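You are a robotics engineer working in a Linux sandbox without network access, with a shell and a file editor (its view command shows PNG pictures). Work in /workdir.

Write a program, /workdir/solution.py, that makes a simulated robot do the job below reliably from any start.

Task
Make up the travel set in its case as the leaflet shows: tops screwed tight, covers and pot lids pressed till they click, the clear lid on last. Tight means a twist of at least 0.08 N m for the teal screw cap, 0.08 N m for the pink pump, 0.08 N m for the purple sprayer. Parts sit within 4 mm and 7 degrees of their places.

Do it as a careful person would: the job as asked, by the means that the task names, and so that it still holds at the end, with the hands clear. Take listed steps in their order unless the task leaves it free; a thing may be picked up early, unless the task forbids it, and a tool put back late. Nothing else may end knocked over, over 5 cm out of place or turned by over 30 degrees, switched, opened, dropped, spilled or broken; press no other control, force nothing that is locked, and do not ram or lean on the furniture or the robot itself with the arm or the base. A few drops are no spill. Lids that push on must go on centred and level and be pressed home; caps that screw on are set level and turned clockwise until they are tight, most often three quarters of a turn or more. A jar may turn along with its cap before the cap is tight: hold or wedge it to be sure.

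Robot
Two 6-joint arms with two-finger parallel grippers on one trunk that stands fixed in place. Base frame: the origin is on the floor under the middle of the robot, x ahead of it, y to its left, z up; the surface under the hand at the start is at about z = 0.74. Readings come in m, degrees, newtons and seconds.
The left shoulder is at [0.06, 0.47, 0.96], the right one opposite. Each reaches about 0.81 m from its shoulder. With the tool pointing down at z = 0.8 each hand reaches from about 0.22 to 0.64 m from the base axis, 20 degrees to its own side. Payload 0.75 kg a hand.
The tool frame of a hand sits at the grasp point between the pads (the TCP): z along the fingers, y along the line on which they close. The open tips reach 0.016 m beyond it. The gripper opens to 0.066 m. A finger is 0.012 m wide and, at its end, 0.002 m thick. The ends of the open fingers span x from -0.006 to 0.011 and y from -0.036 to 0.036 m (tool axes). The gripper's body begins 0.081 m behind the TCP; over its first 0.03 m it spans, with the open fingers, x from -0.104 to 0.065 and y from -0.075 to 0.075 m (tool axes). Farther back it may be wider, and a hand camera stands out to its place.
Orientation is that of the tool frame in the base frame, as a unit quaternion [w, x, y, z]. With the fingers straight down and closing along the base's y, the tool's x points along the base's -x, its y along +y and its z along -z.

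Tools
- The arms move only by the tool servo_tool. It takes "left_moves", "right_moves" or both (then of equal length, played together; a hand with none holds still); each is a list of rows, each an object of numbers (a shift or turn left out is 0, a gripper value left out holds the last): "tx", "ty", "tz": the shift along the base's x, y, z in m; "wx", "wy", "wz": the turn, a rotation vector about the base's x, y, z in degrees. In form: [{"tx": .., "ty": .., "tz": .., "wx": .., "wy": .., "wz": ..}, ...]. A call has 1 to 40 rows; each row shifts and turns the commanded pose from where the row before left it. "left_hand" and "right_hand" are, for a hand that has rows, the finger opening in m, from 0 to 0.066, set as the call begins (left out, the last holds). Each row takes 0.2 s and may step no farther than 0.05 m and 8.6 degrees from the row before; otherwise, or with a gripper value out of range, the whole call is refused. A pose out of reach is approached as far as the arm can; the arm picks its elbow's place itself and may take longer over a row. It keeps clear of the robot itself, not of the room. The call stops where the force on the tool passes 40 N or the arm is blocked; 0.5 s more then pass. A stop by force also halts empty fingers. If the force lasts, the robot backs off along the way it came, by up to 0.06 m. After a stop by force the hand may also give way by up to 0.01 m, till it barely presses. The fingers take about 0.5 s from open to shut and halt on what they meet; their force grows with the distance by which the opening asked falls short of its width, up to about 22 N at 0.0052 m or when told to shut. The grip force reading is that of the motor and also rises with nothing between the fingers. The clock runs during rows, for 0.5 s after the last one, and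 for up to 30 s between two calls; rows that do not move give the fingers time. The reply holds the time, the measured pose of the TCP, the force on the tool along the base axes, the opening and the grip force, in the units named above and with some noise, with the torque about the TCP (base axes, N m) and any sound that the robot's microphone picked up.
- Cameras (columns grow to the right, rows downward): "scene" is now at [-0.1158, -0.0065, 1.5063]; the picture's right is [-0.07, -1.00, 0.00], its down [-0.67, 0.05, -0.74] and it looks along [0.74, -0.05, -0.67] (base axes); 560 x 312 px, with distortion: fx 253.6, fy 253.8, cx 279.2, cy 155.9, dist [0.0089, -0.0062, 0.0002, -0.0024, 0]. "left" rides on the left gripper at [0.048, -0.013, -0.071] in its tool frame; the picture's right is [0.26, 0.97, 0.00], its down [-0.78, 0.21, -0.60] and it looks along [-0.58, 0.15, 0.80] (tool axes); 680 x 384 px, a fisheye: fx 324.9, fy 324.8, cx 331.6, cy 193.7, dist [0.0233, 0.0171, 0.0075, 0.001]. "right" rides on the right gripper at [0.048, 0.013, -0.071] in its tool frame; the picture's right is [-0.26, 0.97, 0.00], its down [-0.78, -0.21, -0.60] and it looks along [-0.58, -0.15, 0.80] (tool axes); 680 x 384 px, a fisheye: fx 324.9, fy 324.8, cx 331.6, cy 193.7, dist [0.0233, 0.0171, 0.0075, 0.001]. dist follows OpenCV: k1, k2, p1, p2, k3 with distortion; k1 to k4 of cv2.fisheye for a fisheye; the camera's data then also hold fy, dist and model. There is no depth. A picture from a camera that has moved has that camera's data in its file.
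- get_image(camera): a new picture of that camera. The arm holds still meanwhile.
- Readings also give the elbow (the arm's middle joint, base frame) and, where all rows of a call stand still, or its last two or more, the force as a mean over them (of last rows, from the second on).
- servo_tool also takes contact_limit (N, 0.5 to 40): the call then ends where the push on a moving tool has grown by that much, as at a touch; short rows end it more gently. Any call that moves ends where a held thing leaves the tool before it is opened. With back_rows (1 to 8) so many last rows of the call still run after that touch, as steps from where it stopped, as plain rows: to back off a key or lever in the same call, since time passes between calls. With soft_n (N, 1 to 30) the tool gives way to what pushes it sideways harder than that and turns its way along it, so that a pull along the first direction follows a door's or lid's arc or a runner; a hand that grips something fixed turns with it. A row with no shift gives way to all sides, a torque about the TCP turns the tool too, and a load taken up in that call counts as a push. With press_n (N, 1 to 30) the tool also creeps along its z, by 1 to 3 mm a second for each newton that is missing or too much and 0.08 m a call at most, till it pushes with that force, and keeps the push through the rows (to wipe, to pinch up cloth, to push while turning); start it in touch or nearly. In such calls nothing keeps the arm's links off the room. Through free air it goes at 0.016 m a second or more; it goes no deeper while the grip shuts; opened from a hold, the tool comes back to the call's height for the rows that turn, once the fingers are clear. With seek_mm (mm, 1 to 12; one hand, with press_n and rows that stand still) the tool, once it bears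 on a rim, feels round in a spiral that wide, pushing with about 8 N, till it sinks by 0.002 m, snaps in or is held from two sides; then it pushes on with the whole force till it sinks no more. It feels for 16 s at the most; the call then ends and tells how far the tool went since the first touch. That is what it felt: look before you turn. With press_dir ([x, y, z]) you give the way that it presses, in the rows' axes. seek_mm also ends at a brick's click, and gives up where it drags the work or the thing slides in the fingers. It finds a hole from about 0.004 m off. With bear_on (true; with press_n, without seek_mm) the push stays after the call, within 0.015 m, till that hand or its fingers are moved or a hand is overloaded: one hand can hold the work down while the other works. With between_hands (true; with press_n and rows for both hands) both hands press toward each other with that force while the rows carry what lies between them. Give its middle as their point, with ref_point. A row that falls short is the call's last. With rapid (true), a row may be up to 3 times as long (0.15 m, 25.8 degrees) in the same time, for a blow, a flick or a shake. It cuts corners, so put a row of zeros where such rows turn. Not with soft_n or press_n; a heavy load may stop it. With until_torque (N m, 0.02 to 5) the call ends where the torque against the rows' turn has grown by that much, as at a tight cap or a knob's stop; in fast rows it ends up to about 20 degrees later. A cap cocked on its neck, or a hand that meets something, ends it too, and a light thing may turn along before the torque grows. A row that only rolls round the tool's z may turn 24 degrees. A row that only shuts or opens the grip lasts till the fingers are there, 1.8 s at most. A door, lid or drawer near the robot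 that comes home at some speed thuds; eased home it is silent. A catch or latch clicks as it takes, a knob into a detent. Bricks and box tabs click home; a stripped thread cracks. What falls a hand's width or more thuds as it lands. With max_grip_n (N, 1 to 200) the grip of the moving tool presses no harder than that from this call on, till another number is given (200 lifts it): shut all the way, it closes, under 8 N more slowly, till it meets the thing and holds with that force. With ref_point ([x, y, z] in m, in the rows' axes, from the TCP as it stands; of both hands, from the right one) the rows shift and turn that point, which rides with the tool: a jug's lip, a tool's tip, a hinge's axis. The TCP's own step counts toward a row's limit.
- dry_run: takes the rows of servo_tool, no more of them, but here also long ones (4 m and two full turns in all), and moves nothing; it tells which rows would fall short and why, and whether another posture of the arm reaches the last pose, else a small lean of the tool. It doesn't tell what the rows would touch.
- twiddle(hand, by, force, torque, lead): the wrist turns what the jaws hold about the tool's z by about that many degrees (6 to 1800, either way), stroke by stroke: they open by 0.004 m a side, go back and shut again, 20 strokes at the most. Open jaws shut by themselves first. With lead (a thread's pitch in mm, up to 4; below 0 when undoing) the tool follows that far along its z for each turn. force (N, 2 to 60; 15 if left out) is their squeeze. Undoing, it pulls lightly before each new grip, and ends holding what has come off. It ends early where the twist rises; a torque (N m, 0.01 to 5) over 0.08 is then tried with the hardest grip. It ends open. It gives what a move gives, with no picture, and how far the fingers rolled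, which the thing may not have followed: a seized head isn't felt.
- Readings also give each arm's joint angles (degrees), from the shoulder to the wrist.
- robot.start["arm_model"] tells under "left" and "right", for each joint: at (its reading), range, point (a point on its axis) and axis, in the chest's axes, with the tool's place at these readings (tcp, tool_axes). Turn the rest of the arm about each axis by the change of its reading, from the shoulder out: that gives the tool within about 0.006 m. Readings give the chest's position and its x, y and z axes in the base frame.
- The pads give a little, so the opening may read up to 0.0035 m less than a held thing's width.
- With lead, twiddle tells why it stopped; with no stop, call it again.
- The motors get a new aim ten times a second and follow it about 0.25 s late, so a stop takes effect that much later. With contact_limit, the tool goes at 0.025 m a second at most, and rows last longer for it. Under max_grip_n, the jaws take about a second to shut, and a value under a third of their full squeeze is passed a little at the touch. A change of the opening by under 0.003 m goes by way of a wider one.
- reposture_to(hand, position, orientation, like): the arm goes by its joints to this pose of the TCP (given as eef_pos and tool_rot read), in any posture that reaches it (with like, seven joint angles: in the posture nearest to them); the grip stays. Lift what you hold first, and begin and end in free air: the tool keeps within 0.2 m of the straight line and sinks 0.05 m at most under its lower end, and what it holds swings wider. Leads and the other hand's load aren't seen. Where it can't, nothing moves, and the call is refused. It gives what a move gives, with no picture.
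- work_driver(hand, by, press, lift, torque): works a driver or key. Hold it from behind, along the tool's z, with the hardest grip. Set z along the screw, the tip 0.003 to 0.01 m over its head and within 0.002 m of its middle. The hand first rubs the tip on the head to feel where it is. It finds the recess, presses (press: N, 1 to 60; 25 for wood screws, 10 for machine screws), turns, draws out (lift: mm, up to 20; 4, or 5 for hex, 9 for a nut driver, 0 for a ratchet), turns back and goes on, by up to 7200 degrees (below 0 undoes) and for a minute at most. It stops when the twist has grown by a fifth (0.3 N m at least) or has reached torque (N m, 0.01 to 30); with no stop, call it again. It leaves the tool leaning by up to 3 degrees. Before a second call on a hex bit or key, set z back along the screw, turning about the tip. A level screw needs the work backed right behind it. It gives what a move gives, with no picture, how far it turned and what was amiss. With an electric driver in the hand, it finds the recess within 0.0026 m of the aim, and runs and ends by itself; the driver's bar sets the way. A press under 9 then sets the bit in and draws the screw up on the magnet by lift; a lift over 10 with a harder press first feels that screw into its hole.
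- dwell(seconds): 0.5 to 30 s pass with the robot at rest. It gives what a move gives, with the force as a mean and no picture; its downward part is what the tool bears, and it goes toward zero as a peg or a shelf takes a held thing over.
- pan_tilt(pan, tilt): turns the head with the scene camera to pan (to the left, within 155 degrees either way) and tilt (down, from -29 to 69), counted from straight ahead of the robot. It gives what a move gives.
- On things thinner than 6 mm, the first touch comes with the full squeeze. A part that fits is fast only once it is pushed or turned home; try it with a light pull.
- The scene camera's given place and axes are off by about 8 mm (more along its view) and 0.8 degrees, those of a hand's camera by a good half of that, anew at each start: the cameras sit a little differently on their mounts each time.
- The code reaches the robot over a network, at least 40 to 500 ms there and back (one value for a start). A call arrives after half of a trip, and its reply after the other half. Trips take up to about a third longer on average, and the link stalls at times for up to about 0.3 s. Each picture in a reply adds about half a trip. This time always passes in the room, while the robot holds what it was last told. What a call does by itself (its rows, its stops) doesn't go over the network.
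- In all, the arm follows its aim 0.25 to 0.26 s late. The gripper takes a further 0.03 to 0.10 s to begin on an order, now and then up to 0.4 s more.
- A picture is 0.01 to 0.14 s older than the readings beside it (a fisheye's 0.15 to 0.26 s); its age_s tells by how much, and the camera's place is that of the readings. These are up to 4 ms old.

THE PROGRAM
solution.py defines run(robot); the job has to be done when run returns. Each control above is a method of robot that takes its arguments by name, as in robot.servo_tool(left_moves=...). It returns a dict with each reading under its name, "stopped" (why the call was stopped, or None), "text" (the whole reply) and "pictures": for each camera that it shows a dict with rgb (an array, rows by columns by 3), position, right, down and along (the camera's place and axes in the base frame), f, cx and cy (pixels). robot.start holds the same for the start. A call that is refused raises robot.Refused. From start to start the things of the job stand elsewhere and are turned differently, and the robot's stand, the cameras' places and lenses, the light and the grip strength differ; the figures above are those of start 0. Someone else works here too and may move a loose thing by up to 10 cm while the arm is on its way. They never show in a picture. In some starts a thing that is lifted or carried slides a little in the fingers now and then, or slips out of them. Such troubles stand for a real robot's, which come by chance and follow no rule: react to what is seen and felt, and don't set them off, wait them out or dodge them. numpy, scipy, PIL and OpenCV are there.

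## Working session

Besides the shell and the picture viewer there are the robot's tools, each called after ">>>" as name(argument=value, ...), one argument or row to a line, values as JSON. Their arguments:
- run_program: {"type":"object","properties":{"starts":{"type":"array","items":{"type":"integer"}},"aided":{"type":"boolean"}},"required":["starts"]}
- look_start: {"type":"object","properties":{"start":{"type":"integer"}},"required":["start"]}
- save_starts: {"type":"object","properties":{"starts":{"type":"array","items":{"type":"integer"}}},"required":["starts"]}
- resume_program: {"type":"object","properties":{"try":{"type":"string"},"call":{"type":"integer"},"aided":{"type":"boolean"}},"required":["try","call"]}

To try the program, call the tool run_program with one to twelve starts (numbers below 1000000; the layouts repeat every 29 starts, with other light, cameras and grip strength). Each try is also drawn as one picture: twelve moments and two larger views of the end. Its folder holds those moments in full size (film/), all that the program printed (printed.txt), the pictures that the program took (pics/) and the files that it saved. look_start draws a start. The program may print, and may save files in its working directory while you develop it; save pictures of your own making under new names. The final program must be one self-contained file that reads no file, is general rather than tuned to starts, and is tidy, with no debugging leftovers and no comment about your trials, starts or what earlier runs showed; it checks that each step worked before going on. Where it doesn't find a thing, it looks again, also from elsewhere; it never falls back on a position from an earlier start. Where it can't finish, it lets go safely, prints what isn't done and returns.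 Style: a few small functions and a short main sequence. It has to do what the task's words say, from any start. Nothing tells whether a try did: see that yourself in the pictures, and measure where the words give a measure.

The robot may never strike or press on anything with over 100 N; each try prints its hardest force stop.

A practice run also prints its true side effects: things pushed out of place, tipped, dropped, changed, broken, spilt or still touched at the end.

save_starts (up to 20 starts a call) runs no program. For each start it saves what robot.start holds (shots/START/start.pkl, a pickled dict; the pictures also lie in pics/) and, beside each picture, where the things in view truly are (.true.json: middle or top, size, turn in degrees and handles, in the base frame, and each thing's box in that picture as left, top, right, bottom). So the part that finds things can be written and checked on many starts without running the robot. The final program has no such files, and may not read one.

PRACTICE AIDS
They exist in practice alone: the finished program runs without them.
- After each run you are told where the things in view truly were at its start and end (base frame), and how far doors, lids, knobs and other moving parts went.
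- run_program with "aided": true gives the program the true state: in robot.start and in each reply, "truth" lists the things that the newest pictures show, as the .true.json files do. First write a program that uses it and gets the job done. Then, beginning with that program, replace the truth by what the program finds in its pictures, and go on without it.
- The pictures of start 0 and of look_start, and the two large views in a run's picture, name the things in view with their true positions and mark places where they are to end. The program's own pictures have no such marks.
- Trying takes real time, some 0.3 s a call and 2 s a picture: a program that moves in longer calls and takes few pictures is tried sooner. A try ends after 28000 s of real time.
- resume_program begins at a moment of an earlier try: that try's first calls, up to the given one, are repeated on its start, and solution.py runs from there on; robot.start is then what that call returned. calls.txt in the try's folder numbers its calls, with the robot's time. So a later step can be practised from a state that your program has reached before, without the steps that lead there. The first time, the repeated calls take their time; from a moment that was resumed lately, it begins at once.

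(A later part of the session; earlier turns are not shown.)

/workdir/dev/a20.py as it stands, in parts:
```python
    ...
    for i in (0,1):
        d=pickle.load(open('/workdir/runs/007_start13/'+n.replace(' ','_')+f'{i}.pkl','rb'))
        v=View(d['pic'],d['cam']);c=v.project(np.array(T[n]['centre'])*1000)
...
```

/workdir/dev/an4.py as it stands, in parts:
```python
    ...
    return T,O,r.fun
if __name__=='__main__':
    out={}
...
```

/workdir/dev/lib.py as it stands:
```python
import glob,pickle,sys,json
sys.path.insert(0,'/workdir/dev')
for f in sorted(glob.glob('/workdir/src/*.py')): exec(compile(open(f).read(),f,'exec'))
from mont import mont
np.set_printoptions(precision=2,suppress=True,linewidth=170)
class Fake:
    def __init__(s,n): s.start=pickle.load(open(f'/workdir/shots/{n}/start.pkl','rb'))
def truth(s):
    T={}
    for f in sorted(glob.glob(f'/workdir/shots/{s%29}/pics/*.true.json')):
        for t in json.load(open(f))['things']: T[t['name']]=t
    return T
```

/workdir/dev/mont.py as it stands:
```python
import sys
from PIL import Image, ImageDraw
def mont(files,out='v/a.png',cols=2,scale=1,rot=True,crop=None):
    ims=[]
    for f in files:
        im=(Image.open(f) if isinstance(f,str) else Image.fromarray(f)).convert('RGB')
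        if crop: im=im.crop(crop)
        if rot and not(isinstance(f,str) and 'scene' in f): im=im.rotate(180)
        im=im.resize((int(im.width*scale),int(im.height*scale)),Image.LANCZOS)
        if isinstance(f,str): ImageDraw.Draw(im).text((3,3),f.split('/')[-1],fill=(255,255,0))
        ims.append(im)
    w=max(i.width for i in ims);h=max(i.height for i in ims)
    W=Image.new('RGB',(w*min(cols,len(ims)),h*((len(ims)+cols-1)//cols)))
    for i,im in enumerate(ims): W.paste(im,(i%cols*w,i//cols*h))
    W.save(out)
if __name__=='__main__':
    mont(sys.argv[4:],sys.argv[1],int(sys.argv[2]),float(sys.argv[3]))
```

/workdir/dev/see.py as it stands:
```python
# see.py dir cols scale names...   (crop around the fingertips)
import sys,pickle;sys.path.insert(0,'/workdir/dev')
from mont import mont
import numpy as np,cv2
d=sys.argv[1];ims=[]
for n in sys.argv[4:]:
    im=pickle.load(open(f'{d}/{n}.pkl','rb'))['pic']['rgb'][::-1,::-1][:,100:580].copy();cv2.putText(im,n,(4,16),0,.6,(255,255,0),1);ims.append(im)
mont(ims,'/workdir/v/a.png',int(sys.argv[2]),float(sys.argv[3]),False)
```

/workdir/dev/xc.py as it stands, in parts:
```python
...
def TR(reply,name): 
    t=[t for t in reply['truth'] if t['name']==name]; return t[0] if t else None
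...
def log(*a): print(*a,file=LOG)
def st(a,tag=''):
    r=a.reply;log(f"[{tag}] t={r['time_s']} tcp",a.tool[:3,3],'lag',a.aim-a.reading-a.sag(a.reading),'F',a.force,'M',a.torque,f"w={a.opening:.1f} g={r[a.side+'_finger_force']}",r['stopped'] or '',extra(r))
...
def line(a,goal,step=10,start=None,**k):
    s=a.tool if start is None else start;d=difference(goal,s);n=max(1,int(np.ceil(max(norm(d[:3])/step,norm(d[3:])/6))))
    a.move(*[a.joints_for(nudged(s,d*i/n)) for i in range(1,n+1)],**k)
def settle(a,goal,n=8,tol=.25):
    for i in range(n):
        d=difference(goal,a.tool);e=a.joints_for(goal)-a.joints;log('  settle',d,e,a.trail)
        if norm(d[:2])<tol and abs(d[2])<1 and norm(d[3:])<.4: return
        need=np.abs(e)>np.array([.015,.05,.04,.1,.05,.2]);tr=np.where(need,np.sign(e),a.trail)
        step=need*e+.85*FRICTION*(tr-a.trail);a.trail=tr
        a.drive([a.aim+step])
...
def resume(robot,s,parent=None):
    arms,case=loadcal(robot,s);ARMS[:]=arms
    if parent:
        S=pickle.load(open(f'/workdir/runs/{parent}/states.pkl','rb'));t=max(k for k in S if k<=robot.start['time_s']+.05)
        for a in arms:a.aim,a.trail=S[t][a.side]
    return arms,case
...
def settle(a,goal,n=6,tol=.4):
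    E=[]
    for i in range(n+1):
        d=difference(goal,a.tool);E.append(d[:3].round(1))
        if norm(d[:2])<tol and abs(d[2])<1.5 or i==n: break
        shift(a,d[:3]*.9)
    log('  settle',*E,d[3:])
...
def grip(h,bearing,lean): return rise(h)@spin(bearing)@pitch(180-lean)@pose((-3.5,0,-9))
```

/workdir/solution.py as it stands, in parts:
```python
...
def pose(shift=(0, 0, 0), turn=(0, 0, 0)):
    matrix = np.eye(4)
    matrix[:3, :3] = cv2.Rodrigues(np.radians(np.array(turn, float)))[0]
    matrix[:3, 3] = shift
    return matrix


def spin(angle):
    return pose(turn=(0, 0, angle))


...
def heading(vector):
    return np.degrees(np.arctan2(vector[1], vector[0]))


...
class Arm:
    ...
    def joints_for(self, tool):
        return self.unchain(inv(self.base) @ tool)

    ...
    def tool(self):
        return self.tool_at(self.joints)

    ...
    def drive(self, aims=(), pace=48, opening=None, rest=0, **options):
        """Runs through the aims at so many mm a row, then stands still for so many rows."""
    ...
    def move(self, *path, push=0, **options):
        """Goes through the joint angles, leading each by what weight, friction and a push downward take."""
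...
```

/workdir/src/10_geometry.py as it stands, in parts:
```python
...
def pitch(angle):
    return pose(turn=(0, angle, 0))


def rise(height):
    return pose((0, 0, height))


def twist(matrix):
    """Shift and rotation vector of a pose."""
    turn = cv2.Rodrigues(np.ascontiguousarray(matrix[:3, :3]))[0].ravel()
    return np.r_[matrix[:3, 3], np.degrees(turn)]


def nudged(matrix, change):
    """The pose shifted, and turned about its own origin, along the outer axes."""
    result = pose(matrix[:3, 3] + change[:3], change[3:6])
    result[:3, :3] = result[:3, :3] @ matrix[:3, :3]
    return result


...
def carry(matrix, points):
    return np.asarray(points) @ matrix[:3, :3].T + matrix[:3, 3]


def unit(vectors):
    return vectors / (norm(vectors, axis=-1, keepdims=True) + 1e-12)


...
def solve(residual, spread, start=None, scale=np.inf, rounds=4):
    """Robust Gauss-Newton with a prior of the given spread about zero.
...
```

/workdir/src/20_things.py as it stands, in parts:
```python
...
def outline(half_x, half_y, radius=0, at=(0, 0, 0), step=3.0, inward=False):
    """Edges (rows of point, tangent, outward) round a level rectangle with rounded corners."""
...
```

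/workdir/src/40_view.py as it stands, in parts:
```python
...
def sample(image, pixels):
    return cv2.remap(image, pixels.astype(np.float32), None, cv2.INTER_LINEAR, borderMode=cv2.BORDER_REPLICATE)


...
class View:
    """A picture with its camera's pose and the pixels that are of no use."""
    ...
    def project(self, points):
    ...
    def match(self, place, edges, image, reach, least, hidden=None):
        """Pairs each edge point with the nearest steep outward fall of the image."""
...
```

```bash
cd /workdir && dev/lg | sed -E 's/lag \[[^]]*\]//'; python dev/see.py runs/013_start13 4 0.9 cap_on side1 after side2
```

```text
[push] t=147.3 tcp [521.96 74.18 848.81]  F [-2.7 3.9 -0.3] M [-0.03 -0.11 0.02] w=23.5 g=33.3 
 truth teal screw cap ([0.521, 0.075, 0.838], 0.0, 1, [0.829, 0.848])
[push] t=148.4 tcp [522.22 74.41 848.73]  F [-3. 2.8 2.6] M [0.06 0.12 -0.01] w=23.5 g=32.7 
 truth teal screw cap ([0.521, 0.075, 0.838], 0.0, 2, [0.829, 0.848])
[push] t=149.4 tcp [522.49 74.1 848.57]  F [-1.6 2.5 2.4] M [0.15 0.18 -0.04] w=23.5 g=32.8 
 truth teal screw cap ([0.521, 0.075, 0.838], 0.0, 2, [0.829, 0.847])
[0 -20] t=151.2 tcp [522.43 74.32 848.34]  F [4.7 -5.7 -0.2] M [-0.05 -0.07 0.03] w=23.5 g=32.4 
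[0 -40] t=152.8 tcp [522.86 73.88 848.27]  F [3.9 -2.8 -1.3] M [-0.1 -0.21 0.06] w=23.5 g=32.8 
[0 -60] t=154.5 tcp [523.03 73.56 847.96]  F [-4.4 1.5 2.7] M [-0.03 -0.14 0.02] w=23.5 g=33.0 
[0 -80] t=156.1 tcp [522.58 73.07 847.94]  F [-1.8 1.6 1.1] M [-0.11 -0.22 0.01] w=23.5 g=33.6 
 truth teal screw cap ([0.522, 0.074, 0.837], -80.0, 1, [0.828, 0.847])
 truth travel case ([0.495, 0.017, 0.764], -90.0, 0, [0.748, 0.78])
 settle [0.5 -2. -0.7] [-0.5 -0.6 -1.1] [-0. -0.1 -1.] [0.67 0.08 0.01]
[regrip] t=164.3 tcp [523.3 73.07 848.98]  F [-3.5 3.3 0.3] M [-0.04 -0.01 -0.08] w=24.0 g=32.4 
[1 -20] t=165.9 tcp [521.99 73.34 848.67]  F [4. -4.9 0.5] M [0.01 0.02 0.04] w=23.9 g=32.9 
[1 -40] t=167.5 tcp [520.68 74.02 848.86]  F [0.2 -1.5 -0.4] M [-0.09 -0.13 -0.06] w=23.8 g=32.8 
[1 -60] t=169.2 tcp [521.63 73.15 848.72]  F [-3.3 2.5 2.] M [0.05 -0.07 0.04] w=23.7 g=33.2 
[1 -80] t=170.8 tcp [521.65 72.8 848.2]  F [-3.6 2.2 2.6] M [-0.02 -0.04 0.06] w=23.7 g=32.8 
 truth teal screw cap ([0.521, 0.075, 0.837], -158.0, 1, [0.828, 0.846])
 truth travel case ([0.495, 0.017, 0.764], -90.0, 0, [0.748, 0.78])
 settle [0.8 -1.5 -0.6] [-1.3 -0.8 -1.4] [-0.4 0.4 -1.2] [0.66 0.14 -0.19]
[regrip] t=179.1 tcp [523.83 72.5 849.81]  F [-0.5 0.2 1.] M [0.02 0.03 0.04] w=24.5 g=32.6 
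[2 -20] t=180.7 tcp [522.07 73.36 849.38]  F [5.4 -4.6 -0.5] M [0. -0.05 0.07] w=24.4 g=33.2 
[2 -40] t=182.3 tcp [521.95 72.63 849.37]  F [3.5 -3.7 0.] M [0. -0.01 0.02] w=24.3 g=32.9 
[2 -60] t=183.9 tcp [521.85 72.25 848.89]  F [-3.3 2.7 2.2] M [-0.02 -0.04 0.03] w=24.3 g=32.5 
[2 -80] t=185.6 tcp [521.27 72.46 849.01]  F [-3.3 2.7 3.] M [-0.04 -0.06 0.05] w=24.3 g=33.3 
 truth teal screw cap ([0.521, 0.075, 0.836], 124.0, 1, [0.827, 0.845])
 truth travel case ([0.495, 0.017, 0.764], -90.0, 0, [0.748, 0.78])
 settle [0.2 -1.9 0.4] [-0.7 -0. -1.2] [0.9 0.18 -0.77]
[regrip] t=193.4 tcp [523.88 72.15 849.41]  F [0.9 0.2 0.9] M [0.09 0.16 0.05] w=24.5 g=32.6 
[3 -20] t=195.0 tcp [521.71 72.89 849.43]  F [4.1 -4.9 -0.5] M [-0.02 0.06 0.04] w=24.5 g=33.0 
[3 -40] t=196.7 tcp [521.34 72.57 849.52]  F [2.1 -2.3 -1.3] M [-0.1 -0.11 0.07] w=24.5 g=32.9 
[3 -60] t=198.3 tcp [521.13 72.31 849.29]  F [-3.3 2.4 2.5] M [0. 0.04 0.05] w=24.5 g=33.2 
[3 -80] t=199.9 tcp [521.17 72.08 849.]  F [-4.2 2.4 2.8] M [0.05 0.02 0.01] w=24.5 g=33.0 
 truth teal screw cap ([0.521, 0.074, 0.835], 43.0, 1, [0.826, 0.845])
 truth travel case ([0.495, 0.017, 0.764], -90.0, 0, [0.748, 0.78])
 settle [0.9 -1.6 0.] [0.4 -0.2 -0.3] [0.81 0.01 -0.57]
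[regrip] t=207.1 tcp [523.64 73.07 849.62]  F [-1.1 2.4 0.1] M [0.04 0.11 0.03] w=24.3 g=33.0 
[4 -20] t=208.7 tcp [521.81 72.86 849.55]  F [3.9 -3.8 0.9] M [-0.04 -0.03 0.04] w=24.3 g=33.1 
[4 -40] t=210.3 tcp [521.66 73.23 849.53]  F [2.8 -3.3 -0.4] M [-0.11 0.04 0.06] w=24.3 g=33.1 
[4 -60] t=211.9 tcp [521.14 72.62 849.5]  F [-4. 1.8 2.4] M [0.04 0.05 0.04] w=24.3 g=33.2 
[4 -80] t=213.6 tcp [520.67 72.68 849.19]  F [-5.2 2.2 2.8] M [0.03 -0.01 0.05] w=24.3 g=33.6 
 truth teal screw cap ([0.52, 0.075, 0.835], -38.0, 1, [0.826, 0.844])
 truth travel case ([0.495, 0.017, 0.764], -90.0, 0, [0.748, 0.78])
 settle [0.4 -1.9 0.] [-1.2 -0.2 -0.4] [0.6 -0.4 -0.4] [0.53 -0.33 0.]
[regrip] t=221.7 tcp [523.85 72.76 849.59]  F [-0.1 0.5 4.8] M [0.22 0.15 0.01] w=24.2 g=33.3 
[5 -20] t=223.3 tcp [522.31 73.1 849.64]  F [3.8 -4.3 0.8] M [-0.04 -0.02 0.06] w=24.2 g=32.8 
[5 -40] t=225.0 tcp [521.6 72.71 849.62]  F [2. -3.1 -0.1] M [-0.04 -0.03 0.] w=24.2 g=33.1 
[5 -60] t=226.6 tcp [521.53 72.71 849.37]  F [-3.4 2.8 3.2] M [-0.03 0.02 0.05] w=24.2 g=33.3 
[5 -80] t=228.2 tcp [521.37 72.41 849.17]  F [-2.4 1.7 2.3] M [-0.01 -0.01 0.04] w=24.2 g=33.0 
 truth teal screw cap ([0.521, 0.074, 0.834], -118.0, 0, [0.825, 0.843])
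 truth travel case ([0.495, 0.017, 0.764], -90.0, 0, [0.748, 0.78])
 settle [1.4 -1.2 0.4] [0.1 0.2 -0.4] [0.77 0.25 -0.78]
[regrip] t=235.3 tcp [524.42 72.19 850.33]  F [-2.1 3.2 -0.1] M [-0.14 -0.06 0.02] w=24.5 g=33.0 
[6 -20] t=236.9 tcp [521.79 72.41 850.25]  F [4.9 -6.2 0.4] M [-0.12 -0.04 0.06] w=24.4 g=32.6 
[6 -40] t=238.5 tcp [521.37 71.83 850.15]  F [3.6 -3.7 1.6] M [0. 0.09 0.] w=24.4 g=32.8 
[6 -60] t=240.2 tcp [521.1 71.6 849.94]  F [-4.3 2.3 2.2] M [0.01 0. -0.01] w=24.4 g=32.8 
[6 -80] t=241.8 tcp [520.5 71.18 849.81]  F [-4.1 1.7 2.6] M [-0.01 -0.01 0.07] w=24.4 g=32.8 
 truth teal screw cap ([0.52, 0.074, 0.834], 163.0, 2, [0.824, 0.843])
 truth travel case ([0.495, 0.017, 0.764], -90.0, 0, [0.748, 0.78])
 settle [0.9 -1.8 0.3] [0. 0.1 -0.] [0.8 0.13 -0.52]
[regrip] t=249.2 tcp [523.69 72.45 850.3]  F [-3.9 4.6 0.1] M [-0.01 -0.06 0.04] w=24.9 g=32.8 
[7 -20] t=250.8 tcp [522.35 72.84 850.19]  F [4.2 -4.4 0.3] M [-0.12 -0.12 0.02] w=24.9 g=33.2 
[7 -40] t=252.4 tcp [521.65 72.45 849.98]  F [3.4 -4.1 0.1] M [-0.1 -0.04 0.04] w=24.9 g=32.7 
[7 -60] t=254.1 tcp [521.17 72.19 849.83]  F [-3.6 1.9 3.1] M [-0.05 0. 0.01] w=24.9 g=33.0 
[7 -80] t=255.7 tcp [520.83 71.31 849.53]  F [-4.5 3. 4.] M [0.02 0.08 0.03] w=24.9 g=33.4 
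 truth teal screw cap ([0.52, 0.074, 0.833], 82.0, 1, [0.824, 0.842])
 truth travel case ([0.495, 0.017, 0.764], -90.0, 0, [0.748, 0.78])
 settle [0.6 -1.3 0.1] [-0.4 0.4 -0.4] [0.82 0.24 -0.58]
[regrip] t=263.5 tcp [524.32 72.44 850.23]  F [-1. 1.8 1.5] M [-0.01 -0.03 0.03] w=24.2 g=32.5 
[8 -20] t=265.2 tcp [522.27 72.47 850.08]  F [4.9 -5.4 0.4] M [-0.08 -0.03 0.06] w=24.2 g=33.0 
[8 -40] t=266.8 tcp [521.46 72.38 850.04]  F [3. -5. 1.4] M [-0.12 0.07 0.03] w=24.2 g=32.7 
[8 -60] t=268.4 tcp [521.21 71.67 850.04]  F [-2.4 1.7 2.4] M [-0.07 0.04 0.06] w=24.2 g=32.7 
[8 -80] t=270.1 tcp [520.96 71.79 849.73]  F [-3.2 1. 2.2] M [0.03 0.05 0.2] w=24.2 g=33.4 
 truth teal screw cap ([0.52, 0.074, 0.833], 1.0, 1, [0.823, 0.842])
 truth travel case ([0.495, 0.017, 0.764], -90.0, 0, [0.748, 0.78])
 settle [0.1 -2.3 0.7] [0.4 -0.4 0.3] [0.71 -0.19 -0.84]
[regrip] t=277.8 tcp [523.93 72.9 849.83]  F [-2.8 4.1 0.6] M [0.01 -0.09 0.] w=24.2 g=32.8 
 truth teal screw cap ([0.522, 0.073, 0.832], 2.0, 0, [0.823, 0.841])
```

View /workdir/v/a.png

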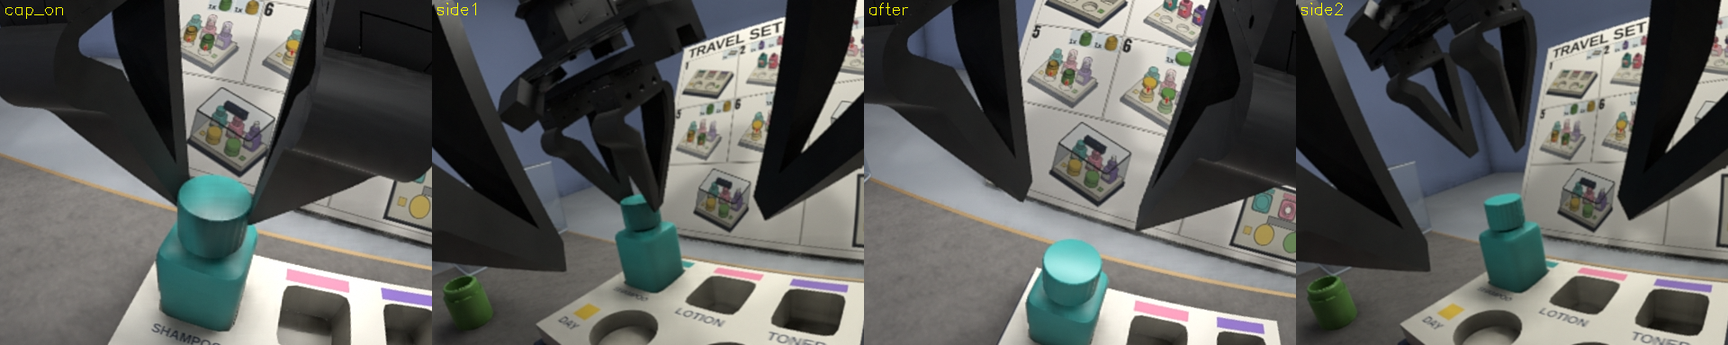

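```bash
cd /workdir && grep -E " (263.5|277.8) " runs/013_start13/calls.txt; cat > dev/e9.py <<'E'
def run(robot):
    (L,R),case=resume(robot,13,'013_start13');a=L;N='teal screw cap'
    G=grip(12,0,20);W=pose((523.2,73,823))
    def regrip(**k):
        b=heading(-a.tool[:,0]);a.move(a.joints);a.drive(rest=1,opening=42)
        a.move(*[a.joints_for(W@spin(x)@G) for x in np.linspace(b,0,10)[1:]]);settle(a,W@G,2,.8);a.drive(rest=1,opening=0,**k);st(a,'regrip')
    def both():
        r=robot.get_image(camera='right');log('    ',[(t['centre'],t['yaw']) for t in[TR(r,n) for n in(N,'teal travel bottle','travel case')]])
    regrip()
    for i in range(2):
        a.move(*[a.joints_for(W@spin(x)@G) for x in range(-5,-96,-5)],push=3,until_torque=.1);st(a,'until');log(heading(-a.tool[:,0]));both();a.drive(rest=4);st(a,'rest')
        regrip()
    for g in(5,10,200):
        regrip(max_grip_n=g)
        for b in(-4,-8,-12,-20,-30):
            a.move(a.joints_for(W@spin(b)@G),push=3,rest=3);st(a,f'g{g} {b}');both()
E
cat src/*.py dev/xc.py dev/e9.py > solution.py
```

```text
204 263.5 s servo_tool
215 277.8 s servo_tool
```

>>> resume_program(
  try="runs/013_start13",
  call=204,
  aided=true,
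)

```text
start 13: the program ran to its end; ended at 340 s after 66 calls; force stops 0; side effects: tk teal cap is still touched; picture: runs/014_start13/film.png
truly, at the start (base frame, m): teal travel bottle middle [0.438, 0.265, 0.79], turned 176.0 degrees; pink travel bottle middle [0.318, 0.446, 0.757], turned -11.0 degrees; purple travel bottle middle [0.321, 0.153, 0.79], turned -61.0 degrees; yellow travel pot middle [0.29, 0.278, 0.766], turned -70.0 degrees; green travel pot middle [0.41, 0.211, 0.768], turned 93.0 degrees; clear case lid middle [0.517, 0.396, 0.816], turned 5.0 degrees; teal screw cap middle [0.315, -0.05, 0.757], turned -60.0 degrees; pink pump middle [0.367, 0.048, 0.76], turned 127.0 degrees; purple sprayer middle [0.519, -0.312, 0.76], turned 149.0 degrees; pink pump cover middle [0.314, -0.31, 0.762], turned -133.0 degrees; purple sprayer cover middle [0.488, -0.388, 0.753], turned -171.0 degrees; yellow pot lid middle [0.441, -0.375, 0.753], turned 105.0 degrees; green pot lid middle [0.358, -0.12, 0.756], turned 54.0 degrees; brown felt board middle [0.455, 0.018, 0.771], turned -90.0 degrees; travel case middle [0.495, 0.018, 0.764], turned -90.0 degrees
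truly, at the end (base frame, m): teal travel bottle middle [0.521, 0.072, 0.796], turned 152.0 degrees; pink travel bottle middle [0.318, 0.446, 0.757], turned -11.0 degrees; purple travel bottle middle [0.321, 0.153, 0.79], turned -61.0 degrees; yellow travel pot middle [0.29, 0.278, 0.765], turned -69.0 degrees; green travel pot middle [0.41, 0.211, 0.768], turned 93.0 degrees; clear case lid middle [0.517, 0.396, 0.816], turned 5.0 degrees; teal screw cap middle [0.521, 0.072, 0.832], turned -28.0 degrees; pink pump middle [0.367, 0.048, 0.76], turned 127.0 degrees; purple sprayer middle [0.519, -0.312, 0.76], turned 149.0 degrees; pink pump cover middle [0.314, -0.31, 0.762], turned -133.0 degrees; purple sprayer cover middle [0.488, -0.388, 0.753], turned -171.0 degrees; yellow pot lid middle [0.441, -0.375, 0.753], turned 104.0 degrees; green pot lid middle [0.358, -0.12, 0.756], turned 54.0 degrees; travel case middle [0.473, 0.032, 0.764], turned -114.0 degrees; brown felt board middle [0.455, 0.018, 0.771], turned -90.0 degrees; travel set leaflet middle [0.743, -0.006, 0.873], turned -94.0 degrees
```

```bash
cd /workdir && dev/lg 420 | sed -E 's/tcp \[[^]]*\]//' | grep -v settle
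```

```text
[regrip] t=269.9  lag [0.18 0.29 -0.84 0.07 0.7 -0.38] F [-0.4 -0.9 -0.6] M [-0.13 -0.03 0.04] w=24.2 g=32.9 
[until] t=274.7  lag [0. -0. -0. 0. 0. 0.] F [2.9 -1.9 3.8] M [0.11 0.19 -0.01] w=24.2 g=32.8 stopped in row 18 (left hand): the torque grew by the amount asked; the commanded pose is now the measured one stopped in row 18 (left hand): the torque grew by the amount asked; the commanded pose is now the measured one
-85.37307085413674
 [([0.522, 0.073, 0.832], -3.0), ([0.522, 0.073, 0.796], 177.0), ([0.493, 0.018, 0.764], -91.0)]
[rest] t=276.4  lag [-0.01 0.01 -0.02 -0. 0.07 -0.1] F [2.2 -1.8 4.4] M [0.09 0.2 -0.01] w=24.2 g=32.6 
[regrip] t=284.5  lag [0.35 1.04 -1.17 -0.17 0.59 -0.22] F [-1.3 2.1 0.8] M [0.08 0.14 0.03] w=23.7 g=33.1 
[until] t=285.7  lag [0. 0. -0. 0. 0. 0.] F [-3.3 3.5 0.2] M [-0.04 0.02 -0.06] w=23.6 g=33.1 stopped in row 3 (left hand): the torque grew by the amount asked; the commanded pose is now the measured one stopped in row 3 (left hand): the torque grew by the amount asked; the commanded pose is now the measured one
-3.328253923673098
 [([0.522, 0.075, 0.835], -4.0), ([0.522, 0.074, 0.799], 176.0), ([0.49, 0.02, 0.764], -94.0)]
[rest] t=287.3  lag [-0.04 -0.04 0.14 0.09 -0.19 -0.1] F [-3.2 3.4 0.6] M [-0.04 0.01 -0.03] w=23.6 g=33.3 
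[regrip] t=293.6  lag [0.16 -0.15 0.67 0.1 -0.54 -0.62] F [-0.5 0.6 2.2] M [0. -0.01 0.06] w=23.9 g=32.9 
[regrip] t=301.8  lag [-0.45 -1.52 0.95 0.35 -0.71 -0.49] F [-0.1 -1.2 -0.7] M [-0.09 -0.01 -0.03] w=24.5 g=4.9 
[g5 -4] t=303.3  lag [-0.48 -1.42 1.62 0.75 -0.79 -1.15] F [2.9 -4.4 1.7] M [-0.03 -0.03 0.02] w=24.4 g=4.9 
 [([0.521, 0.073, 0.832], -6.0), ([0.521, 0.073, 0.796], 174.0), ([0.49, 0.02, 0.764], -94.0)]
[g5 -8] t=304.9  lag [-0.4 -1.27 1.31 0.57 -0.5 -0.68] F [4.3 -4. 2.1] M [0. 0.04 0.06] w=24.3 g=5.0 
 [([0.521, 0.073, 0.832], -8.0), ([0.521, 0.073, 0.796], 172.0), ([0.49, 0.02, 0.764], -94.0)]
[g5 -12] t=306.5  lag [-0.39 -1.14 0.97 0.54 -0.08 -0.78] F [4.6 -4.2 1.5] M [0.03 0.02 0.12] w=24.5 g=5.5 
 [([0.521, 0.073, 0.832], -8.0), ([0.521, 0.073, 0.796], 172.0), ([0.49, 0.02, 0.764], -94.0)]
[g5 -20] t=308.1  lag [-0.44 -1.23 1.04 0.68 -0.04 -1.11] F [3.7 -4.2 1.2] M [-0.06 0.06 0.07] w=25.1 g=6.3 
 [([0.521, 0.073, 0.832], -8.0), ([0.521, 0.073, 0.796], 172.0), ([0.49, 0.02, 0.764], -94.0)]
[g5 -30] t=310.0  lag [-0.66 -1.13 0.75 1.33 0.18 -1.52] F [3.9 -3.9 0.9] M [0.04 0.01 0.08] w=25.1 g=6.2 
 [([0.521, 0.073, 0.832], -8.0), ([0.521, 0.073, 0.796], 172.0), ([0.49, 0.02, 0.764], -94.0)]
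[regrip] t=317.9  lag [0.13 -0.31 0.84 0.33 -0.57 -0.59] F [-0.2 1.3 0.8] M [0.05 -0.01 0.05] w=24.6 g=8.4 
[g10 -4] t=319.4  lag [-0.3 -1.51 1.52 0.25 -0.6 -0.55] F [4.4 -4.3 -0.5] M [0. -0.01 0.05] w=24.2 g=7.8 
 [([0.521, 0.073, 0.832], -8.0), ([0.521, 0.073, 0.796], 172.0), ([0.49, 0.02, 0.764], -94.0)]
[g10 -8] t=321.0  lag [-0.45 -1.25 0.89 0.78 -0.12 -1.18] F [4.5 -4.6 -0.2] M [-0.01 0.01 0.11] w=24.0 g=8.8 
 [([0.521, 0.074, 0.832], -8.0), ([0.521, 0.073, 0.796], 172.0), ([0.49, 0.02, 0.764], -94.0)]
[g10 -12] t=322.6  lag [-0.44 -1.25 0.88 0.65 -0.07 -1.28] F [2.4 -4.2 1.2] M [0.05 0.02 0.2] w=24.0 g=9.8 
 [([0.521, 0.073, 0.832], -8.0), ([0.521, 0.073, 0.796], 172.0), ([0.49, 0.02, 0.764], -94.0)]
[g10 -20] t=324.2  lag [-0.6 -1.26 0.83 1.19 0.02 -1.81] F [3.9 -4.6 0.4] M [0. 0.01 0.18] w=24.7 g=11.9 
 [([0.521, 0.073, 0.832], -8.0), ([0.521, 0.073, 0.796], 172.0), ([0.49, 0.02, 0.764], -94.0)]
[g10 -30] t=326.1  lag [-0.63 -1.25 0.84 1.31 0.28 -1.72] F [4.4 -5. 0.9] M [-0.03 -0.04 0.11] w=24.8 g=9.9 
 [([0.521, 0.074, 0.832], -8.0), ([0.521, 0.073, 0.796], 172.0), ([0.49, 0.02, 0.764], -94.0)]
[regrip] t=331.6  lag [0.11 -0.34 0.95 0.26 -0.98 -0.21] F [-2.3 3. 0.8] M [0.02 -0.02 -0.02] w=24.0 g=32.9 
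[g200 -4] t=333.0  lag [-0.43 -1.47 1.47 0.57 -0.67 -0.95] F [4.2 -3.8 0.] M [-0.03 -0.06 0.09] w=23.8 g=33.2 
 [([0.521, 0.073, 0.832], -8.0), ([0.521, 0.073, 0.796], 172.0), ([0.49, 0.02, 0.764], -95.0)]
[g200 -8] t=334.7  lag [-0.42 -1.42 1.41 0.49 -0.72 -1.28] F [3.9 -3.6 1.1] M [0.07 -0.01 0.28] w=23.7 g=32.8 
 [([0.521, 0.073, 0.832], -8.0), ([0.521, 0.073, 0.796], 172.0), ([0.49, 0.02, 0.764], -95.0)]
[g200 -12] t=336.3  lag [-0.44 -1.33 1.2 0.66 -0.36 -1.58] F [4.5 -3.9 2.] M [0.04 0.03 0.28] w=23.7 g=32.6 
 [([0.522, 0.073, 0.832], -11.0), ([0.522, 0.073, 0.796], 169.0), ([0.488, 0.021, 0.764], -97.0)]
[g200 -20] t=337.9  lag [-0.66 -1.18 0.85 0.98 -0.06 -1.71] F [2.9 -4.9 0.2] M [0.03 0.07 0.33] w=23.7 g=33.3 
 [([0.521, 0.072, 0.832], -18.0), ([0.521, 0.072, 0.796], 162.0), ([0.48, 0.025, 0.764], -105.0)]
[g200 -30] t=339.7  lag [-0.73 -1.03 0.55 1.11 0.38 -1.72] F [3.7 -4.5 1.1] M [0.03 0.02 0.3] w=23.7 g=32.9 
 [([0.521, 0.072, 0.832], -28.0), ([0.521, 0.072, 0.796], 152.0), ([0.473, 0.032, 0.764], -114.0)]
```

```bash
cd /workdir && cat > dev/a25.py <<'E'
exec(open('/workdir/dev/lib.py').read())
ims=[]
for s in range(0,29,2):
    for h in('left','right'):
        ims.append(Fake(s).start['pictures'][h]['rgb'])
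mont(ims,'/workdir/v/a.png',5,.55,True)
tr=pickle.load(open('/workdir/dev/tr.pkl','rb'));print(type(tr),list(tr)[:3] if isinstance(tr,dict) else len(tr))
x=list(tr.values())[0] if isinstance(tr,dict) else tr[0]; print(type(x),len(x)); print(x[0].keys() if isinstance(x[0],dict) else [type(y) for y in x])
E
python dev/a25.py
```

```text
<class 'dict'> [(1, 'left'), (1, 'right'), (2, 'left')]
<class 'list'> 34
dict_keys(['h', 'qc', 'p', 'R', 'q', 'f', 'm', 'w', 't', 'pic', 'dq', 'T', 'O', 'C', 'M', 'med'])
```

View /workdir/v/a.png

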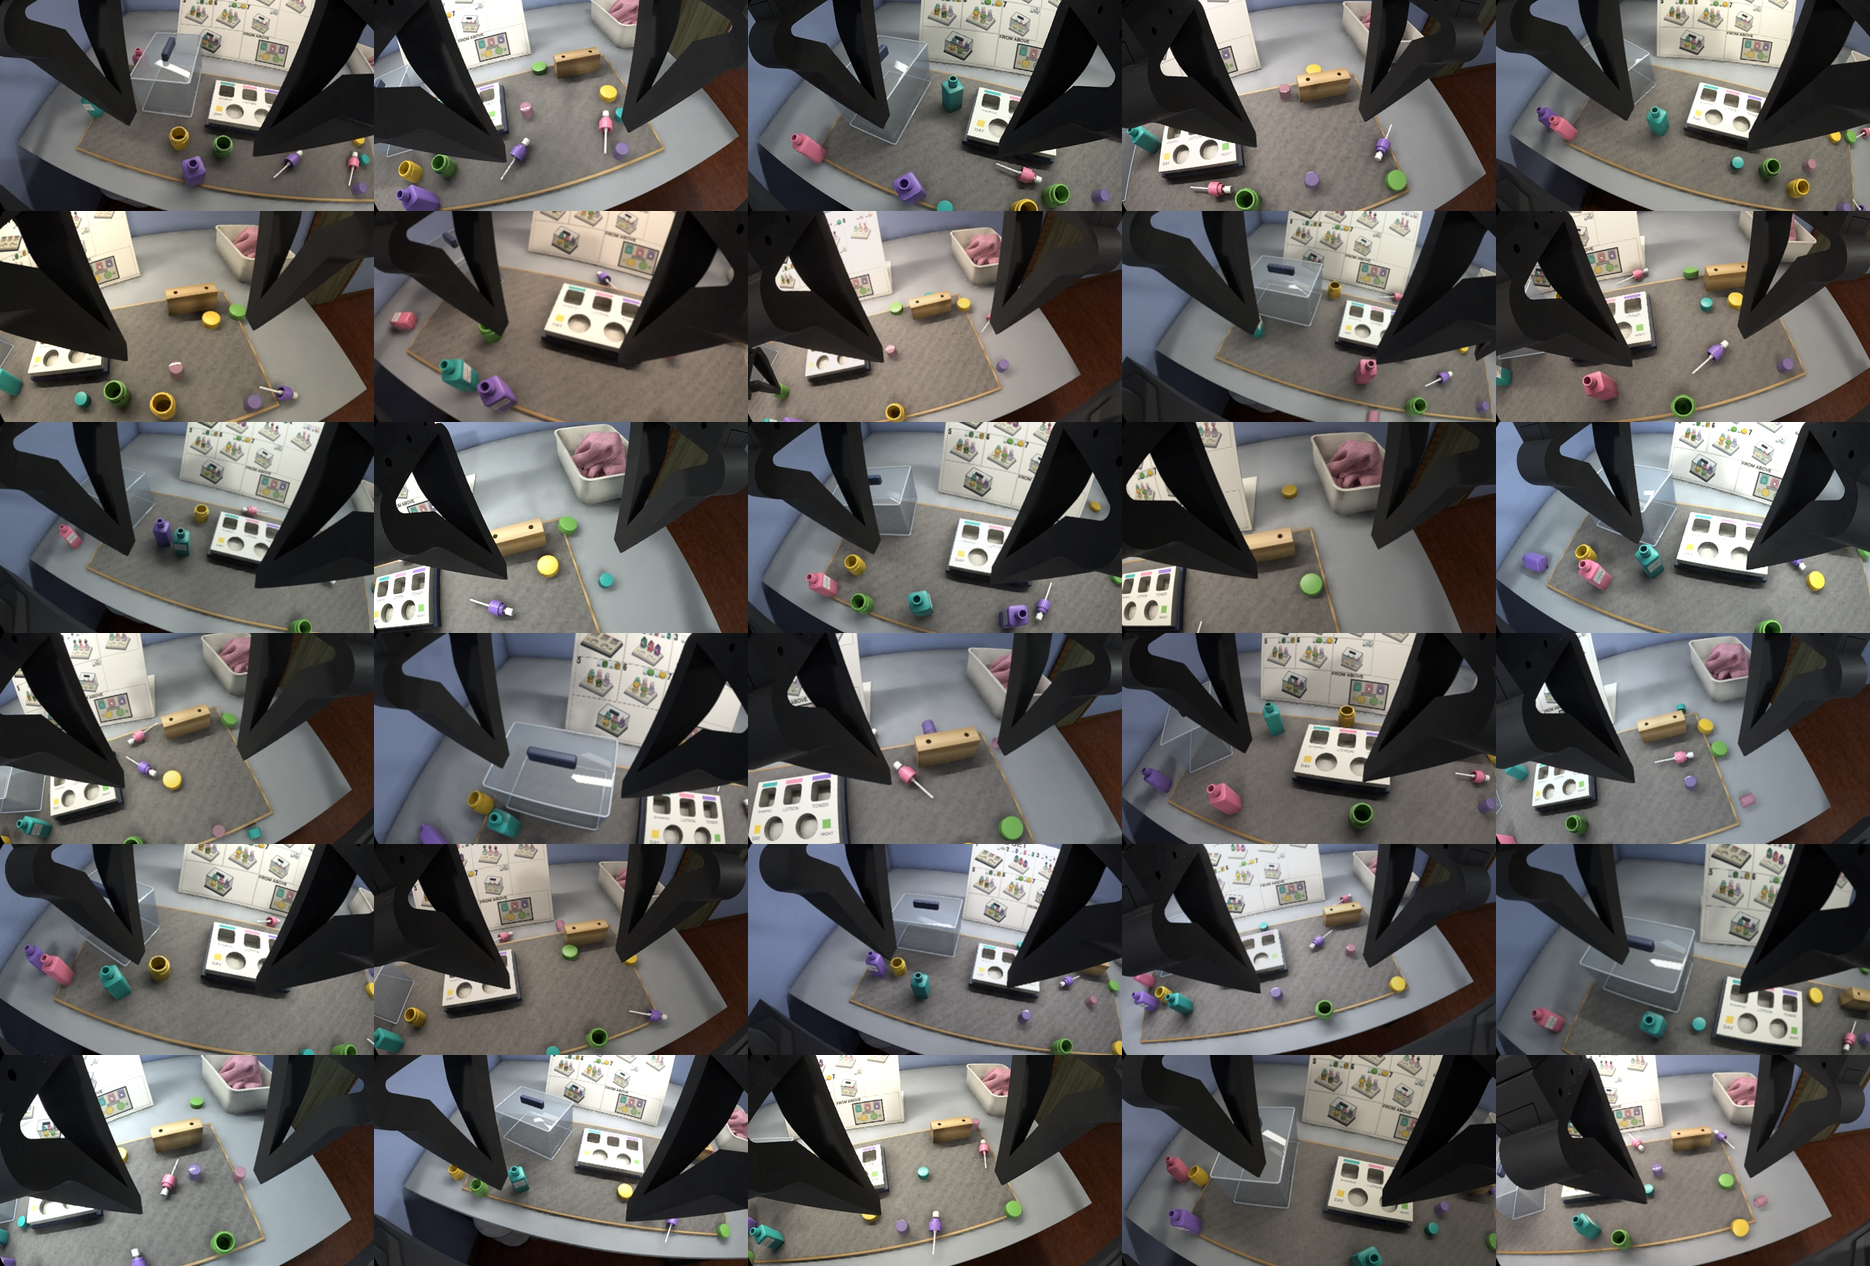

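```bash
cd /workdir && cat > dev/a26.py <<'E'
exec(open('/workdir/dev/lib.py').read())
from scipy.optimize import least_squares
def loft(*rings):
    return np.concatenate([outline(r[1],r[1],r[-1],(0,0,r[0]),step=max(.4,r[-1]/7))[:,0] for r in rings])
def contour(v,place,pts):
    loc=carry(place,pts)-v.camera[:3,3];ax=np.linalg.svd(loc.mean(0)[None])[2];f=loc@ax.T
    ring=pts[cv2.convexHull((1000*f[:,1:]/f[:,:1]).astype(np.float32),returnPoints=False)[:,0]];ring=np.r_[ring,ring[:1]]
    s=np.r_[0,np.cumsum(norm(np.diff(ring,axis=0),axis=1))];t=np.arange(0,s[-1],.5)
    return np.c_[[np.interp(t,s,c) for c in ring.T]].T
def V(f):
    d=pickle.load(open('/workdir/runs/'+f+'.pkl','rb'));return View(d['pic'],d['cam'])
def unwarp(v,place,half=25,z0=-5,z1=95,sc=8):
    "picture on the plane through the axis that faces the camera"
    ax=place[:3,2];side=unit(np.cross(ax,place[:3,3]-v.camera[:3,3]))
    z,u=np.mgrid[z1:z0:-1/sc,-half:half:1/sc];P=place[:3,3]+z[...,None]*ax+u[...,None]*side
    im=sample(v.rgb,v.project(P)).astype(np.uint8).copy()
    for k in range(int(z0),int(z1)):
        if k%5==0: y=int((z1-k)*sc);cv2.line(im,(0,y),(14,y),(255,255,0));cv2.putText(im,str(k),(16,y+4),0,.4,(255,255,0));im[y,::sc*1]=(255,255,0)
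    for k in range(-half,half,5): im[::sc,(k+half)*sc]=(0,255,255)
    return im
if __name__=='__main__':
    T=truth(13);ims=[]
    for n,L in(('pink pump',89),('purple sprayer',89),('pink travel bottle',84)):
        t=T[n];print(t)
        for i in(0,1):
            v=V('007_start13/'+n.replace(' ','_')+str(i));c=np.array(t['centre'])*1000
            g=np.mgrid[-60:60:.25,-60:60:.25,0:1].squeeze().transpose(1,2,0)+c
            ims.append(sample(v.rgb,v.project(g)).astype(np.uint8)[::-1,::-1])
    mont(ims,'/workdir/v/a.png',3,1,False)
E
python dev/a26.py
```

```text
{'name': 'pink pump', 'centre': [0.367, 0.048, 0.76], 'size': [0.026, 0.026, 0.089], 'yaw': 127.0, 'tilt': 88, 'foot_top_z': [0.745, 0.775], 'box': [280, 159, 294, 178]}
{'name': 'purple sprayer', 'centre': [0.519, -0.312, 0.76], 'size': [0.026, 0.026, 0.089], 'yaw': 149.0, 'tilt': 88, 'foot_top_z': [0.745, 0.775], 'box': [369, 140, 390, 153]}
{'name': 'pink travel bottle', 'centre': [0.318, 0.446, 0.757], 'size': [0.035, 0.035, 0.084], 'yaw': -11.0, 'tilt': 90, 'foot_top_z': [0.74, 0.775], 'box': [170, 162, 194, 178]}
```

View /workdir/v/a.png

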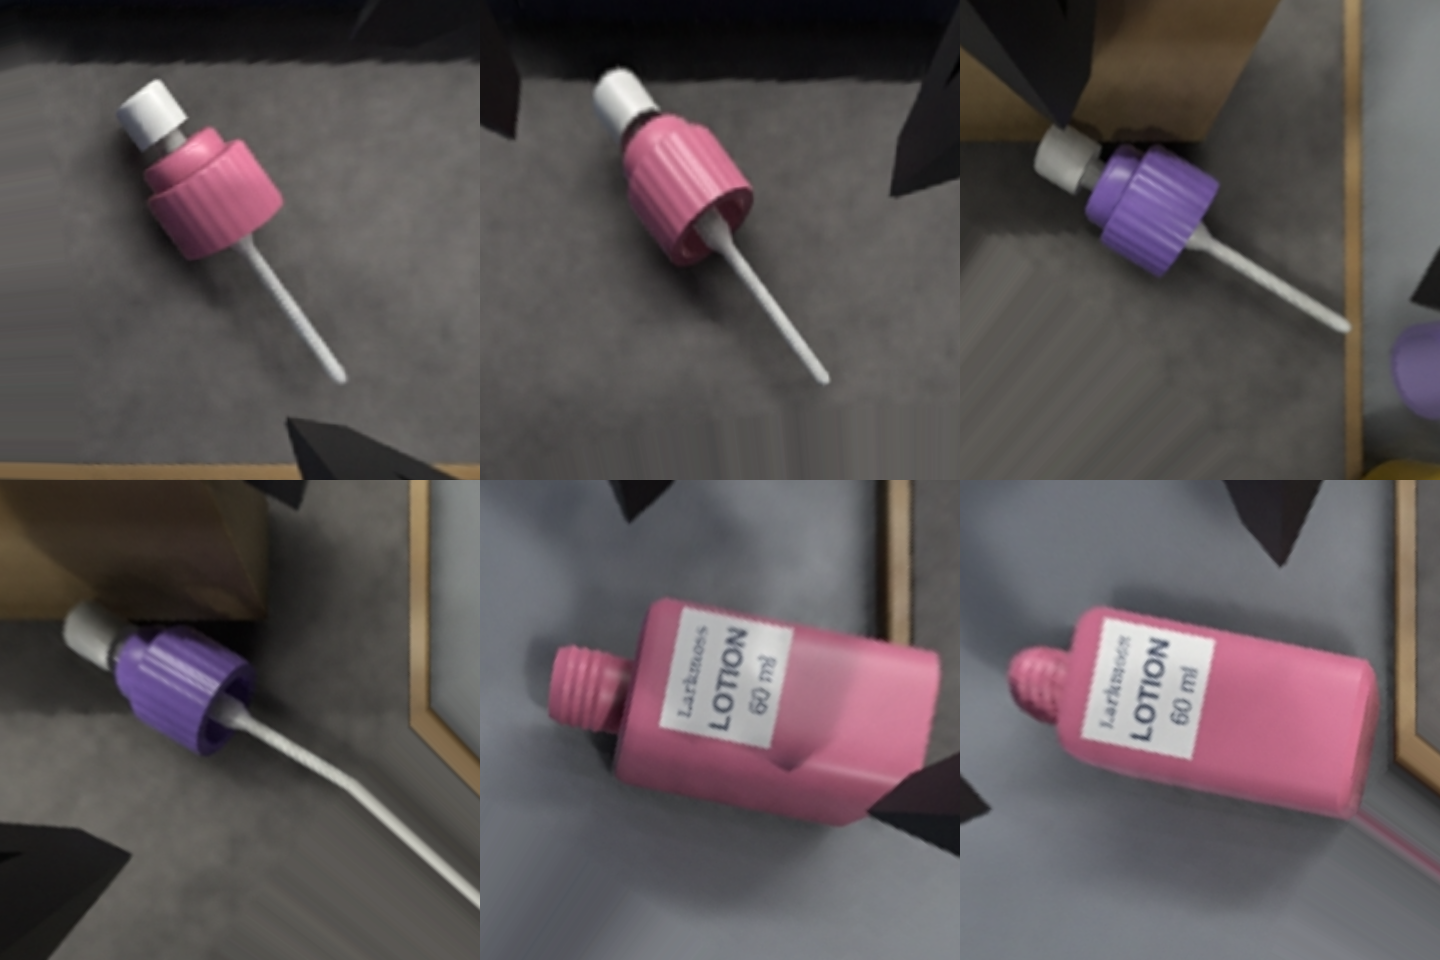

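```bash
cd /workdir && cat > dev/a27.py <<'E'
__name__='x';exec(open('/workdir/dev/a26.py').read())
def fitdims(views,place,shape,d0,sd,col,reaches=(6,4,3,2,2),fixed=(3,3,3,3,3,3)):
    x=np.zeros(6+len(d0));d0=np.array(d0,float);w=unit(np.array(col,float)-np.mean(col))
    for reach in reaches:
        M=[];P=nudged(place,x);pcs=shape(d0+x[6:])
        for v in views:
            cs=[contour(v,P,p) for p,_ in pcs];polys=[v.project(carry(P,c)).astype(np.float32) for c in cs]
            for i,(c,(_,white)) in enumerate(zip(cs,pcs)):
                keep=np.array([all(cv2.pointPolygonTest(q,tuple(map(float,p)),True)<-1.5 for j,q in enumerate(polys) if j!=i) for p in polys[i]])
                E=np.stack([c,unit(np.roll(c,-1,0)-np.roll(c,1,0)),unit(c-c.mean(0))],1)[keep]
                if len(E): M.append((v,i,v.match(P,E,v.whiteness if white else v.rgb@w,reach,2)))
        def res(x):
            P=nudged(place,x);pcs=shape(d0+x[6:]);R=[x/np.r_[fixed,sd]*.3]
            for v,i,m in M:
                poly=v.project(carry(P,contour(v,P,pcs[i][0]))).astype(np.float32);R.append([cv2.pointPolygonTest(poly,tuple(map(float,p)),True) for p in m.pixels])
            return np.concatenate(R)
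        x,e,_=solve(res,[100]*len(x),x,max(.4,reach/4),3)
    print('pose',twist(nudged(place,x))[:3],x[:6],'dims',d0+x[6:],'res',np.median(abs(e)),len(e));out=[]
    for v in views:
        P=nudged(place,x);polys=[v.project(carry(P,contour(v,P,p))) for p,_ in shape(d0+x[6:])];A=np.concatenate(polys);c=(A.max(0)+A.min(0))/2;s=360/(np.ptp(A,axis=0).max()+16)
        im=cv2.warpAffine(v.rgb,np.array([[s,0,180-s*c[0]],[0,s,180-s*c[1]]]),(360,360),flags=cv2.INTER_CUBIC).clip(0,255).astype(np.uint8)
        for p in polys:
            for q in p[::3]: cv2.circle(im,tuple(np.round(((q-c)*s+180)*16).astype(int)),8,(255,255,0),-1,cv2.LINE_AA,4)
        out.append(im)
    return out
two=lambda n:[V(f'007_start13/{n}{i}') for i in(0,1)]
pump=lambda d:[(loft((0,d[0]),(d[1],d[0])),0),(loft((d[1],d[2]),(d[3]-1.5,d[2]),(d[3],d[9])),0),(loft((d[4],d[5]),(d[6],d[5])),1),(loft((d[7],.8),(d[7]+1.5,d[8]),(0,d[8])),1)]
ims=[]
for n,c,h,col in(('pink_pump',(367,48,760),36,(200,90,130)),('purple_sprayer',(519,-312,760),59,(110,70,160))):
    ims+=fitdims(two(n),pose(c,(0,0,h))@pitch(88)@rise(1.5),pump,[13,20,10.5,27,32,6.5,43,-46,1.8,9.5],[.3,2,2,2,2,2,2,2,1,1],col)
bot=lambda d:[(loft((0,d[0]-1,d[1]-1),(1.5,d[0],d[1]),(d[2],d[0],d[1]),(d[3],d[4],d[8])),0),(loft((d[3],d[5]),(d[6],d[5])),0),(loft((75,d[7]),(82,d[7])),0)]
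D=[17.5,5,64,68,14,8.5,84,9.5,8];S=[.1,2,2,2,2,1,.3,1,2]
ims+=fitdims(two('teal_travel_bottle')+[V('008_start13/pre'),V('008_start13/at')],pose((438,265,748),(0,0,86)),bot,D,S,(30,120,115))
ims+=fitdims(two('pink_travel_bottle'),pose((318,446,757.5),(0,0,79))@pitch(90)@rise(-42),bot,D,S,(200,90,130))
ims+=fitdims(two('green_travel_pot'),pose((410,211,748)),lambda d:[(loft((0,d[0]),(d[1],d[0])),0),(loft((d[1],d[2]),(d[3],d[2])),0)],[19.5,31,17.5,40],[.5,2,2,.5],(80,140,50),fixed=(3,3,1,.3,.3,1))
cyl=lambda d:[(loft((0,d[0]),(d[1]-1,d[2]),(d[1],d[3])),0)]
ims+=fitdims(two('teal_screw_cap')+[V('012_start13/cap_pre'),V('012_start13/cap_at')],pose((315,-50,748)),cyl,[13,18,13,12.5],[.5,.5,.5,1],(30,120,115),fixed=(3,3,1,.3,.3,1))
ims+=fitdims(two('green_pot_lid'),pose((358,-120,748)),cyl,[20,16,20,19],[.5,.5,.5,1],(80,140,50),fixed=(3,3,1,.3,.3,1))
ims+=fitdims(two('pink_pump_cover'),pose((314,-310,748)),cyl,[13,28,13,12.5],[.5,.5,1,1],(200,90,130),fixed=(3,3,1,.3,.3,1))
ims+=fitdims(two('purple_sprayer_cover'),pose((488,-388,753),(0,0,99))@pitch(90)@rise(-14),cyl,[13,28,13,12.5],[.5,.5,1,1],(110,70,160))
mont(ims,'/workdir/v/a.png',6,.9,True)
E
python dev/a27.py
```

```text
pose [369.87  49.59 759.79] [ 1.66  0.71 -0.26  3.45  2.34  1.4 ] dims [ 12.99  17.22   9.72  24.13  28.88   6.52  40.74 -47.86   1.41   9.04] res 0.24831971573175754 1003
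pose [ 520.95 -309.1   760.05] [ 1.17  1.62 -0.    2.37  3.79  0.7 ] dims [ 12.87  17.44   9.6   24.68  30.78   6.47  40.63 -47.63   1.66   8.68] res 0.19180928327564534 932
pose [438.09 264.7  747.69] [ 0.09 -0.3  -0.31 -0.06  0.23 -0.5 ] dims [17.27  6.11 61.44 64.93 16.33  8.07 84.23  8.69  6.45] res 0.3051484644956745 1915
pose [310.32 404.8  757.42] [ 0.33  0.03 -0.08 -0.43 -0.24 -0.49] dims [17.44  6.35 61.77 64.68 16.41  8.55 83.82  8.91  7.04] res 0.154822602109493 1061
pose [410.35 210.76 749.63] [ 0.35 -0.24  1.63  0.1   0.15  0.89] dims [19.56 28.98 16.62 37.06] res 0.24049351542173686 668
pose [315.43 -50.25 748.18] [ 0.43 -0.25  0.18  0.16  0.92  1.02] dims [12.91 17.9  12.83 12.26] res 0.30977437631753146 920
pose [ 358.13 -120.25  747.02] [ 0.13 -0.25 -0.98  0.32  1.05 -0.05] dims [19.37 15.99 19.6  19.4 ] res 0.15889991937837591 613
pose [ 313.39 -310.02  743.35] [-0.61 -0.02 -4.65  0.11  2.89 -0.02] dims [13.14 32.67 12.55 12.04] res 0.2552361370068382 317
pose [ 490.62 -400.51  751.96] [ 0.43  1.32 -1.04 -1.48  3.75 -0.49] dims [12.64 27.53 12.86 12.74] res 0.17524075593006982 550
```

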